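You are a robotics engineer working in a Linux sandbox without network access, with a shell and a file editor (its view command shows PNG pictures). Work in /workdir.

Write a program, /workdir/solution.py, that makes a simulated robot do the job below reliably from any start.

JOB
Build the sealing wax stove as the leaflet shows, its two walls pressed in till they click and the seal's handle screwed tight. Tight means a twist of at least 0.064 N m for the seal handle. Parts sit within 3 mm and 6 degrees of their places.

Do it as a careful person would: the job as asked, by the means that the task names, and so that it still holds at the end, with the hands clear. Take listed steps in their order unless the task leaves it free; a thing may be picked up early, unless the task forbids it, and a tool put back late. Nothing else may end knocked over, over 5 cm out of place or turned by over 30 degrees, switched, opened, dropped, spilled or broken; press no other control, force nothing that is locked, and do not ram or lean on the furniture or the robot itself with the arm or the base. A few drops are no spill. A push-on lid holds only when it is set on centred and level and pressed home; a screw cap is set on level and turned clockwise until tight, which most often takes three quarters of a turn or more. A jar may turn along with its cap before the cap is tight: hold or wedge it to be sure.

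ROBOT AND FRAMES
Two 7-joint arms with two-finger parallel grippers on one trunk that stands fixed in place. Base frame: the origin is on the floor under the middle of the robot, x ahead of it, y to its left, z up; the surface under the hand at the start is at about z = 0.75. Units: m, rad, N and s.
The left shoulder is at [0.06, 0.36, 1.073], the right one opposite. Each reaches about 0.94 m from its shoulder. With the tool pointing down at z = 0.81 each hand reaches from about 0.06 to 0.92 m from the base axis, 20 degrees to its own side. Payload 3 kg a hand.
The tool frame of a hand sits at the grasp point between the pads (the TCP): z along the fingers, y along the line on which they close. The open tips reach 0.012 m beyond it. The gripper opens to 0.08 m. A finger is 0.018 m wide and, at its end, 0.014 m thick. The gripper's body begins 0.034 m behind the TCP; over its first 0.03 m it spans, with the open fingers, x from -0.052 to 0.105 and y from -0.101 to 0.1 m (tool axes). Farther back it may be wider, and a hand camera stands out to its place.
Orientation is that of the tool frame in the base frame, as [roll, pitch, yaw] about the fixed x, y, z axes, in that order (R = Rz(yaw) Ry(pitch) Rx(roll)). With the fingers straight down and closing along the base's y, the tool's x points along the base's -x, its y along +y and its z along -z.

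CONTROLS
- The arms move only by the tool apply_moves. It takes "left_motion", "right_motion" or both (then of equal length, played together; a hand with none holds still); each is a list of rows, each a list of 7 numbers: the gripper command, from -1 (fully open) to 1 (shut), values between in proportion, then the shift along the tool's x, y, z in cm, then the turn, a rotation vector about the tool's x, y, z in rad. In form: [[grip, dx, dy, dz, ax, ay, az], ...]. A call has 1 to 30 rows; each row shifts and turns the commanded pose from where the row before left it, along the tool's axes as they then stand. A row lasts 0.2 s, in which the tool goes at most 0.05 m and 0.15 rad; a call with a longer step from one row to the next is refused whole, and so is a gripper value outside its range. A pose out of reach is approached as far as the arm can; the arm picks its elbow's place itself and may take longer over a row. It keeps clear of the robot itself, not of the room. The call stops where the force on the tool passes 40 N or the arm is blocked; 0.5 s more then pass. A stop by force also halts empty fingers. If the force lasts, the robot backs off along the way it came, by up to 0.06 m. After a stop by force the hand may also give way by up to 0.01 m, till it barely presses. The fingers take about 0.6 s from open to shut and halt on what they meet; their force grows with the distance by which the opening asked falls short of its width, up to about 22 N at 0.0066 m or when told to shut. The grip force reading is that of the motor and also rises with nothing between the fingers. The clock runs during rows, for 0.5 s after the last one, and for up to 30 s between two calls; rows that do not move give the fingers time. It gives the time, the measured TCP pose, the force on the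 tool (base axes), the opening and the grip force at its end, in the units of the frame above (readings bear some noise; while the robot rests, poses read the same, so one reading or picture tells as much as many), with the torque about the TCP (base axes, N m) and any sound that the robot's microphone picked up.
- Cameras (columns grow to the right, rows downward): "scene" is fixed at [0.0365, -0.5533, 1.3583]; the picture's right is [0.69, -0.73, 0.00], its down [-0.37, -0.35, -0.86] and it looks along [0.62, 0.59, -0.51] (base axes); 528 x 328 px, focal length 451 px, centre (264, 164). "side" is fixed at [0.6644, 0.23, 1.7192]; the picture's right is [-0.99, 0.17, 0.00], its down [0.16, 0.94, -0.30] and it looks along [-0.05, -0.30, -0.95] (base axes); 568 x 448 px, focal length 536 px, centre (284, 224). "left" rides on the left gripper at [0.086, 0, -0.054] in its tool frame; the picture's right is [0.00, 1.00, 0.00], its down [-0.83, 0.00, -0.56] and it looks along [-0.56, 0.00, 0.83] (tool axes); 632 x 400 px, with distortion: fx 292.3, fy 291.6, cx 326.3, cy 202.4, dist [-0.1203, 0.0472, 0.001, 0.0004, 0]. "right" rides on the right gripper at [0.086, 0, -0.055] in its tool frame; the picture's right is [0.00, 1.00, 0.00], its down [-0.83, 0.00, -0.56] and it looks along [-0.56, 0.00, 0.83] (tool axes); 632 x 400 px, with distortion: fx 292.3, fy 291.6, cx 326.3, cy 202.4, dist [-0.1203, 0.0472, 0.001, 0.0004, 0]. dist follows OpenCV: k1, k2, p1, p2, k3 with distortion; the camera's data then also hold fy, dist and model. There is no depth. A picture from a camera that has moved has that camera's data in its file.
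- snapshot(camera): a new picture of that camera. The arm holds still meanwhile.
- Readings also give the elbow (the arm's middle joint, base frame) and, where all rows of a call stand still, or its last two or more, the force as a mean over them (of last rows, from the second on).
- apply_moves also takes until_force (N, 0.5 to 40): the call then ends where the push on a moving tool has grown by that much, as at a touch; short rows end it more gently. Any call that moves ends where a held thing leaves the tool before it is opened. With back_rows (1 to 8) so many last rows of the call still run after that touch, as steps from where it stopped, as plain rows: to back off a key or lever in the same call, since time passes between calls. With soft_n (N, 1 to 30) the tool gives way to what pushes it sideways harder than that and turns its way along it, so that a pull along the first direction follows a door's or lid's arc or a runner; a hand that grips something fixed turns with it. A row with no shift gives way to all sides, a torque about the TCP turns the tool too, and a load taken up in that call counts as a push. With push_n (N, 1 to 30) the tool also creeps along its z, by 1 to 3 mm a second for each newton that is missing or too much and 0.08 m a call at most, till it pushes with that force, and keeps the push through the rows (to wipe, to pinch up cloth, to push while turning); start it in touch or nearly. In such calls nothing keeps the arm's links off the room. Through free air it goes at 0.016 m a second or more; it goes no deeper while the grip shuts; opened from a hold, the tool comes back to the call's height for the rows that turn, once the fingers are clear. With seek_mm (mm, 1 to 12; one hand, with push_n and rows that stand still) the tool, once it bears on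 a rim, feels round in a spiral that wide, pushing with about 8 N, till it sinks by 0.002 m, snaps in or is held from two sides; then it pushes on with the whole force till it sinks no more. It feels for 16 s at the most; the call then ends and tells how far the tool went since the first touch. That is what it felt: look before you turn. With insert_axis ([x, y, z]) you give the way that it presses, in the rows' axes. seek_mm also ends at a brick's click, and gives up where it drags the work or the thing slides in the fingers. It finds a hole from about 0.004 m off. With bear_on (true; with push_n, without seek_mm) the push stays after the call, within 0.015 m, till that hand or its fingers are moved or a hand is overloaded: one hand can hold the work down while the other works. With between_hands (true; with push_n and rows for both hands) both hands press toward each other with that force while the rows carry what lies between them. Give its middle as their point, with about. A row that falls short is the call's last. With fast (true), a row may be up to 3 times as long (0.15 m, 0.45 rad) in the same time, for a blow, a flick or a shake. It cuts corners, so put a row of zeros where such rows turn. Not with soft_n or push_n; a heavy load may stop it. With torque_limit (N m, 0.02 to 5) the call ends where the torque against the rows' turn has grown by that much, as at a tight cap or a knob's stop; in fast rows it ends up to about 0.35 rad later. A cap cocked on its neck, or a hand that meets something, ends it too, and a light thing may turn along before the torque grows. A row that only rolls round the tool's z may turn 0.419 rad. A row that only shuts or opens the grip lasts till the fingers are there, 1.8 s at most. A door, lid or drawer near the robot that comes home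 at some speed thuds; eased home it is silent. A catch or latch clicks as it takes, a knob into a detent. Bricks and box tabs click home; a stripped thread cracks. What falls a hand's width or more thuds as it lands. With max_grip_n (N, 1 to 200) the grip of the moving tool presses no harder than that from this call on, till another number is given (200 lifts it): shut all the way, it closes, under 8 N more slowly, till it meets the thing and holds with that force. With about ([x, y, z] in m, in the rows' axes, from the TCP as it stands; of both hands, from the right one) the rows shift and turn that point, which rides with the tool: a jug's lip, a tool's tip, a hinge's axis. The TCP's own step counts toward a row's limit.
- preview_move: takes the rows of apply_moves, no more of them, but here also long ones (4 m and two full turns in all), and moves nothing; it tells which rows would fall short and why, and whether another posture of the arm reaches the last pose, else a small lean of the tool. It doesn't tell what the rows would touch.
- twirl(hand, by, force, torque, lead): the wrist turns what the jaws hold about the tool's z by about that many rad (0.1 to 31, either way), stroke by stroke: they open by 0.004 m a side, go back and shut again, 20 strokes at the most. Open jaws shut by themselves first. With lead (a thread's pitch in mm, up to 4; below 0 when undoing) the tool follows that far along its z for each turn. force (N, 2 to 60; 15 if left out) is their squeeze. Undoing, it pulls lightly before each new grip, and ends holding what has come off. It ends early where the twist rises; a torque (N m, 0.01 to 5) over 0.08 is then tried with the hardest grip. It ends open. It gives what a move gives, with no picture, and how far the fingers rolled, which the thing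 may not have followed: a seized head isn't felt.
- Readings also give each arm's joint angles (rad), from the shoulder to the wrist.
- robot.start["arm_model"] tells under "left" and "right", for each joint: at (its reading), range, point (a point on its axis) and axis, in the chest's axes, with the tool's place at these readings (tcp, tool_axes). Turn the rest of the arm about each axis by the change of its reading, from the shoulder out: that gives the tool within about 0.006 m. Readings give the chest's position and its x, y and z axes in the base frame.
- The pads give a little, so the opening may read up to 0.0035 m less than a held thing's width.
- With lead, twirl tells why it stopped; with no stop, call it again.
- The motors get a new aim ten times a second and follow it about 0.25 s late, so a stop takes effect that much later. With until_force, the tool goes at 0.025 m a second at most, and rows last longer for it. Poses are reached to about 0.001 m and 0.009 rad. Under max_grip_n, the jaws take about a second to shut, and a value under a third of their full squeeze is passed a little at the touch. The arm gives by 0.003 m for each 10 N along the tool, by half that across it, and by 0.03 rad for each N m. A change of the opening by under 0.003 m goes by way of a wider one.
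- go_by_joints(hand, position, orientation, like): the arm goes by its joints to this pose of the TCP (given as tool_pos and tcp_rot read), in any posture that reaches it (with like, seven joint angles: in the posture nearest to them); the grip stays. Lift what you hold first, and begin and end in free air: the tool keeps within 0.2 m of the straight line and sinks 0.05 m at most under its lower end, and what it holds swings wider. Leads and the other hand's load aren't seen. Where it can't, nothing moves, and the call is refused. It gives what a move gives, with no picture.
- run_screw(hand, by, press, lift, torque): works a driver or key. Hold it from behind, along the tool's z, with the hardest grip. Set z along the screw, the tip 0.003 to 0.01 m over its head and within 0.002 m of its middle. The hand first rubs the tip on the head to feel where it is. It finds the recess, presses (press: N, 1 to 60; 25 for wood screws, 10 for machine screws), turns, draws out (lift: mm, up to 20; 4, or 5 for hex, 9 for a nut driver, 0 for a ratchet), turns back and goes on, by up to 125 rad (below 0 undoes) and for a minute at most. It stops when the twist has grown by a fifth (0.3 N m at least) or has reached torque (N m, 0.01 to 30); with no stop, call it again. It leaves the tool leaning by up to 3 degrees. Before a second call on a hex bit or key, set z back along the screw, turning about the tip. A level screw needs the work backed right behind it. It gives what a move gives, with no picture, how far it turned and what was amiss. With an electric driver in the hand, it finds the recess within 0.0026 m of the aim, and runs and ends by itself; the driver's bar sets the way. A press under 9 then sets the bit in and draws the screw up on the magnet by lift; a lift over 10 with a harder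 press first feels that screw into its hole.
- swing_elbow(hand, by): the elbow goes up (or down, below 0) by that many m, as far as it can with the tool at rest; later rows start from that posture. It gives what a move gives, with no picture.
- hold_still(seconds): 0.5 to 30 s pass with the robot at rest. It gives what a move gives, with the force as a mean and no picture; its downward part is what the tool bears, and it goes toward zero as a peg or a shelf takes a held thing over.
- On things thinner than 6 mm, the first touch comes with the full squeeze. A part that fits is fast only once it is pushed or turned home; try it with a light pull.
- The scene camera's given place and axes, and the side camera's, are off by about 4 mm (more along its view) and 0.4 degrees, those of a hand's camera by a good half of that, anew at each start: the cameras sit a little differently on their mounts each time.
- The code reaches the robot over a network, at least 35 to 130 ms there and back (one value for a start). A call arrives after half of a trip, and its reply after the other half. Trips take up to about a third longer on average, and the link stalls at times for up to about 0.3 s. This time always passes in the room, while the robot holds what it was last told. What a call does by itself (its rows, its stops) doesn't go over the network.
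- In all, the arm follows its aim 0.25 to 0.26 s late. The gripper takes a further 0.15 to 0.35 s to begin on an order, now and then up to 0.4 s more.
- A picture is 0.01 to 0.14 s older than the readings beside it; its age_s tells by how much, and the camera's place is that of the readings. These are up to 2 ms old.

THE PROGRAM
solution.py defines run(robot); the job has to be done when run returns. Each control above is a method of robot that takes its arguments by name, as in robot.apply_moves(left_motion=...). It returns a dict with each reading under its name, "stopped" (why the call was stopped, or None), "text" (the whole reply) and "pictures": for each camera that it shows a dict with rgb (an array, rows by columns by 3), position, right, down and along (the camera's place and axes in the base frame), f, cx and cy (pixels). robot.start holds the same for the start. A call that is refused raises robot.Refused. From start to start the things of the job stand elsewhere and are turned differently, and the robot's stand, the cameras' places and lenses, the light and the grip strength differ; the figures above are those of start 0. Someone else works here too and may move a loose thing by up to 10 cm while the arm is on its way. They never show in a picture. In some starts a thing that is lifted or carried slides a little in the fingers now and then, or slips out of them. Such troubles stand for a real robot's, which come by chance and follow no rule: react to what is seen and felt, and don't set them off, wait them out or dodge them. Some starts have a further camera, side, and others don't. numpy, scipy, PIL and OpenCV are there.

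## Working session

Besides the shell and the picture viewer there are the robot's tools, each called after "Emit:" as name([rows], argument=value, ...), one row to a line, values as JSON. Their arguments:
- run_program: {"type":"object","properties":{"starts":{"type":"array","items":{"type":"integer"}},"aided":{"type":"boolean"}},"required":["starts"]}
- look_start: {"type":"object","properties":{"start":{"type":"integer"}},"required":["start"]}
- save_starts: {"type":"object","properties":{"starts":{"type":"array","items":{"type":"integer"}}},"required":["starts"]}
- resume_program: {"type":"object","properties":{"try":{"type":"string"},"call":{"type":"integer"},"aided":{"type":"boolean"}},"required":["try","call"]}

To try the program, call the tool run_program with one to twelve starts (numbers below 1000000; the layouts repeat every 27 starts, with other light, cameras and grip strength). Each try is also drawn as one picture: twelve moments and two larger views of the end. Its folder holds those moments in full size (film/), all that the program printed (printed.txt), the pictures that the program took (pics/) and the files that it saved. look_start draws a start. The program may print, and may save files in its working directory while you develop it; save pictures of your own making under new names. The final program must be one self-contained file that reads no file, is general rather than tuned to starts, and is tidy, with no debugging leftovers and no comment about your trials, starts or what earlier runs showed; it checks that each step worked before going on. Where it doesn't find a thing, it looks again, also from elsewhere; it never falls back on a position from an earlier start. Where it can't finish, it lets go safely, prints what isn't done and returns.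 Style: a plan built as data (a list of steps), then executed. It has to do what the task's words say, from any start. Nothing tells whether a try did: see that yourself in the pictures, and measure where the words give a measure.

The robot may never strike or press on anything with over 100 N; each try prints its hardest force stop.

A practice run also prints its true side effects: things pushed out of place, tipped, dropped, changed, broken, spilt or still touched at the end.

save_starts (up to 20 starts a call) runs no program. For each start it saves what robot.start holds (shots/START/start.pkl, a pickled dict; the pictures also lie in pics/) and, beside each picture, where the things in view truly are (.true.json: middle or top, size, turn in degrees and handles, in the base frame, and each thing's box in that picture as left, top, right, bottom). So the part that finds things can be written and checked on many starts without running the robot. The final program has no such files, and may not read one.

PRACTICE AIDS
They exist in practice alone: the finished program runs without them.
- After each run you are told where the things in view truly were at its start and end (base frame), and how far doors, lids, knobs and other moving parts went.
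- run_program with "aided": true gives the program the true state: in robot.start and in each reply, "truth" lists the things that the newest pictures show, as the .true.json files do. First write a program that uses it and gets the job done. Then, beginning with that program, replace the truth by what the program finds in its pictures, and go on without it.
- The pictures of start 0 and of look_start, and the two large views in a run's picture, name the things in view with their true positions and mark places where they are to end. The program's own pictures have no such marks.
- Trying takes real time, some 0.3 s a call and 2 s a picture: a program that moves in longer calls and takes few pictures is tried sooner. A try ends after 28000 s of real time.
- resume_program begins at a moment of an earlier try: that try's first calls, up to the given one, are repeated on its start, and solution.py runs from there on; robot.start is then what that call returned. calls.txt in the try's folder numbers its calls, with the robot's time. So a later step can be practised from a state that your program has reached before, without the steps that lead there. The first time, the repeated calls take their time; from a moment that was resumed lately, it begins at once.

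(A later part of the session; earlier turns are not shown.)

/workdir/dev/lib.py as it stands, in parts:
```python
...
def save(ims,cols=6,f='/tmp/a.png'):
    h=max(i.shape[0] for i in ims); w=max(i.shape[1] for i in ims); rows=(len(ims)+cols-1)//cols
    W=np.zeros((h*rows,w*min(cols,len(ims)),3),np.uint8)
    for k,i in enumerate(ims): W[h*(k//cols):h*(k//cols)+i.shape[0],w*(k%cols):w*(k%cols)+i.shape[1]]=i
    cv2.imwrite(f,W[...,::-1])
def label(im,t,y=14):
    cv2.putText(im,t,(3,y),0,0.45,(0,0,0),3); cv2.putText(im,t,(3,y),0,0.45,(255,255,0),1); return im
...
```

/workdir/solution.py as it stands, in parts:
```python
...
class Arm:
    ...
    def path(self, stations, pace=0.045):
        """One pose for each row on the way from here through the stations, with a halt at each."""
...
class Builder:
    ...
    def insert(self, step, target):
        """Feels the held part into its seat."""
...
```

View /tmp/a.png

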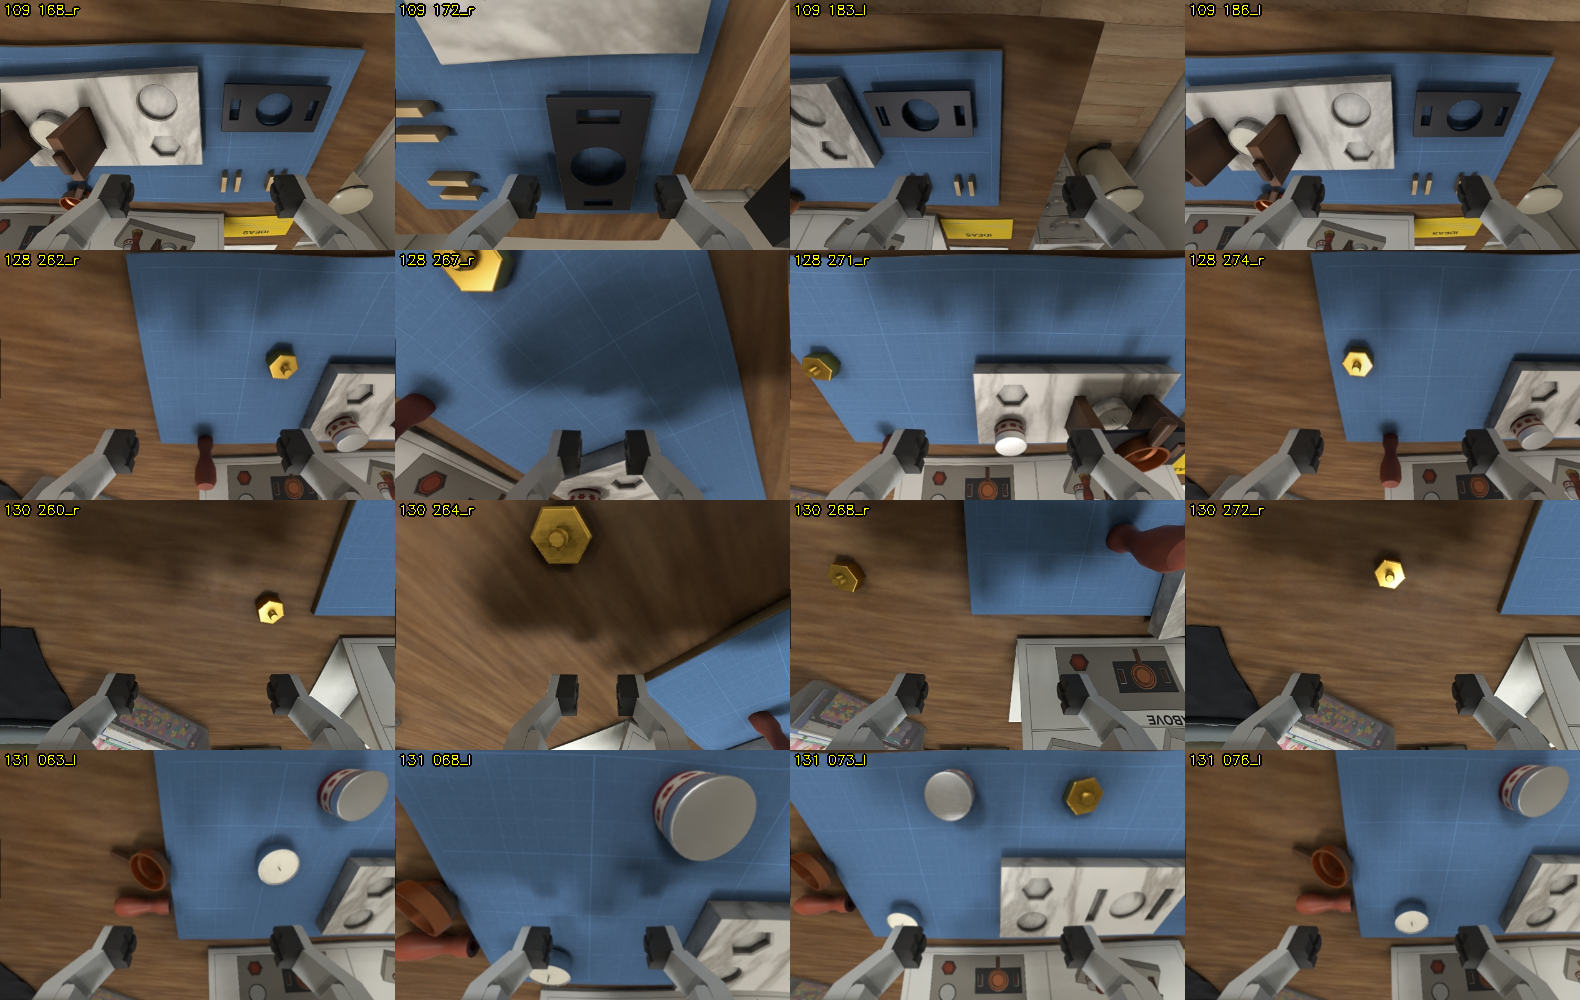

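```bash
cd /workdir/dev; cat > /tmp/v.py <<'E'
import sys,os; sys.path.insert(0,'/workdir/dev')
from lib import *
ims=[]
for run in ['030_start125']+['031_start%d'%s for s in range(126,135)]:
    f=sorted(glob.glob(f'/workdir/runs/{run}/pics/*_[lr]*.png'))[-1]
    im=cv2.imread(f)[...,::-1].copy(); im=(255*(im/255.)**0.75).astype(np.uint8)
    ims.append(label(cv2.resize(im,(395,250)),run[-3:]))
save(ims,4)
E
python /tmp/v.py; cd ..; cmp solution.py runs/031_start134/solution.py && cmp solution.py runs/029_start108/solution.py && echo "delivered = tested"; grep -n "^import\|^from" solution.py | tr '\n' ' '; grep -c "truth\|open(\|pickle" solution.py
```

```text
delivered = tested
8:import collections 9:import contextlib 10:import functools 11:import itertools 12:import math 13:import re 14:from dataclasses import dataclass 16:import cv2 17:import numpy as np 18:from scipy.spatial.transform import Rotation 0
```

View /tmp/a.png

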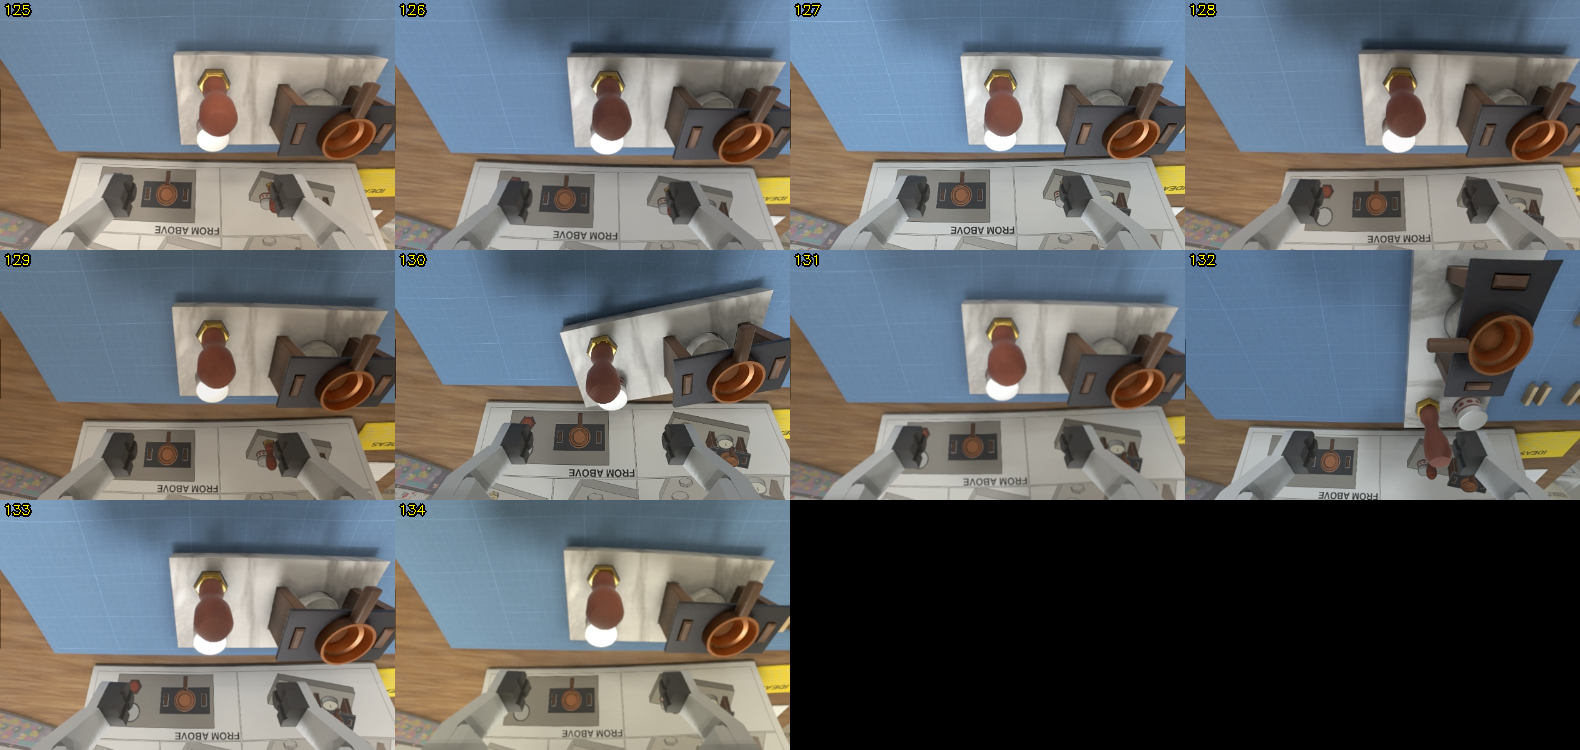

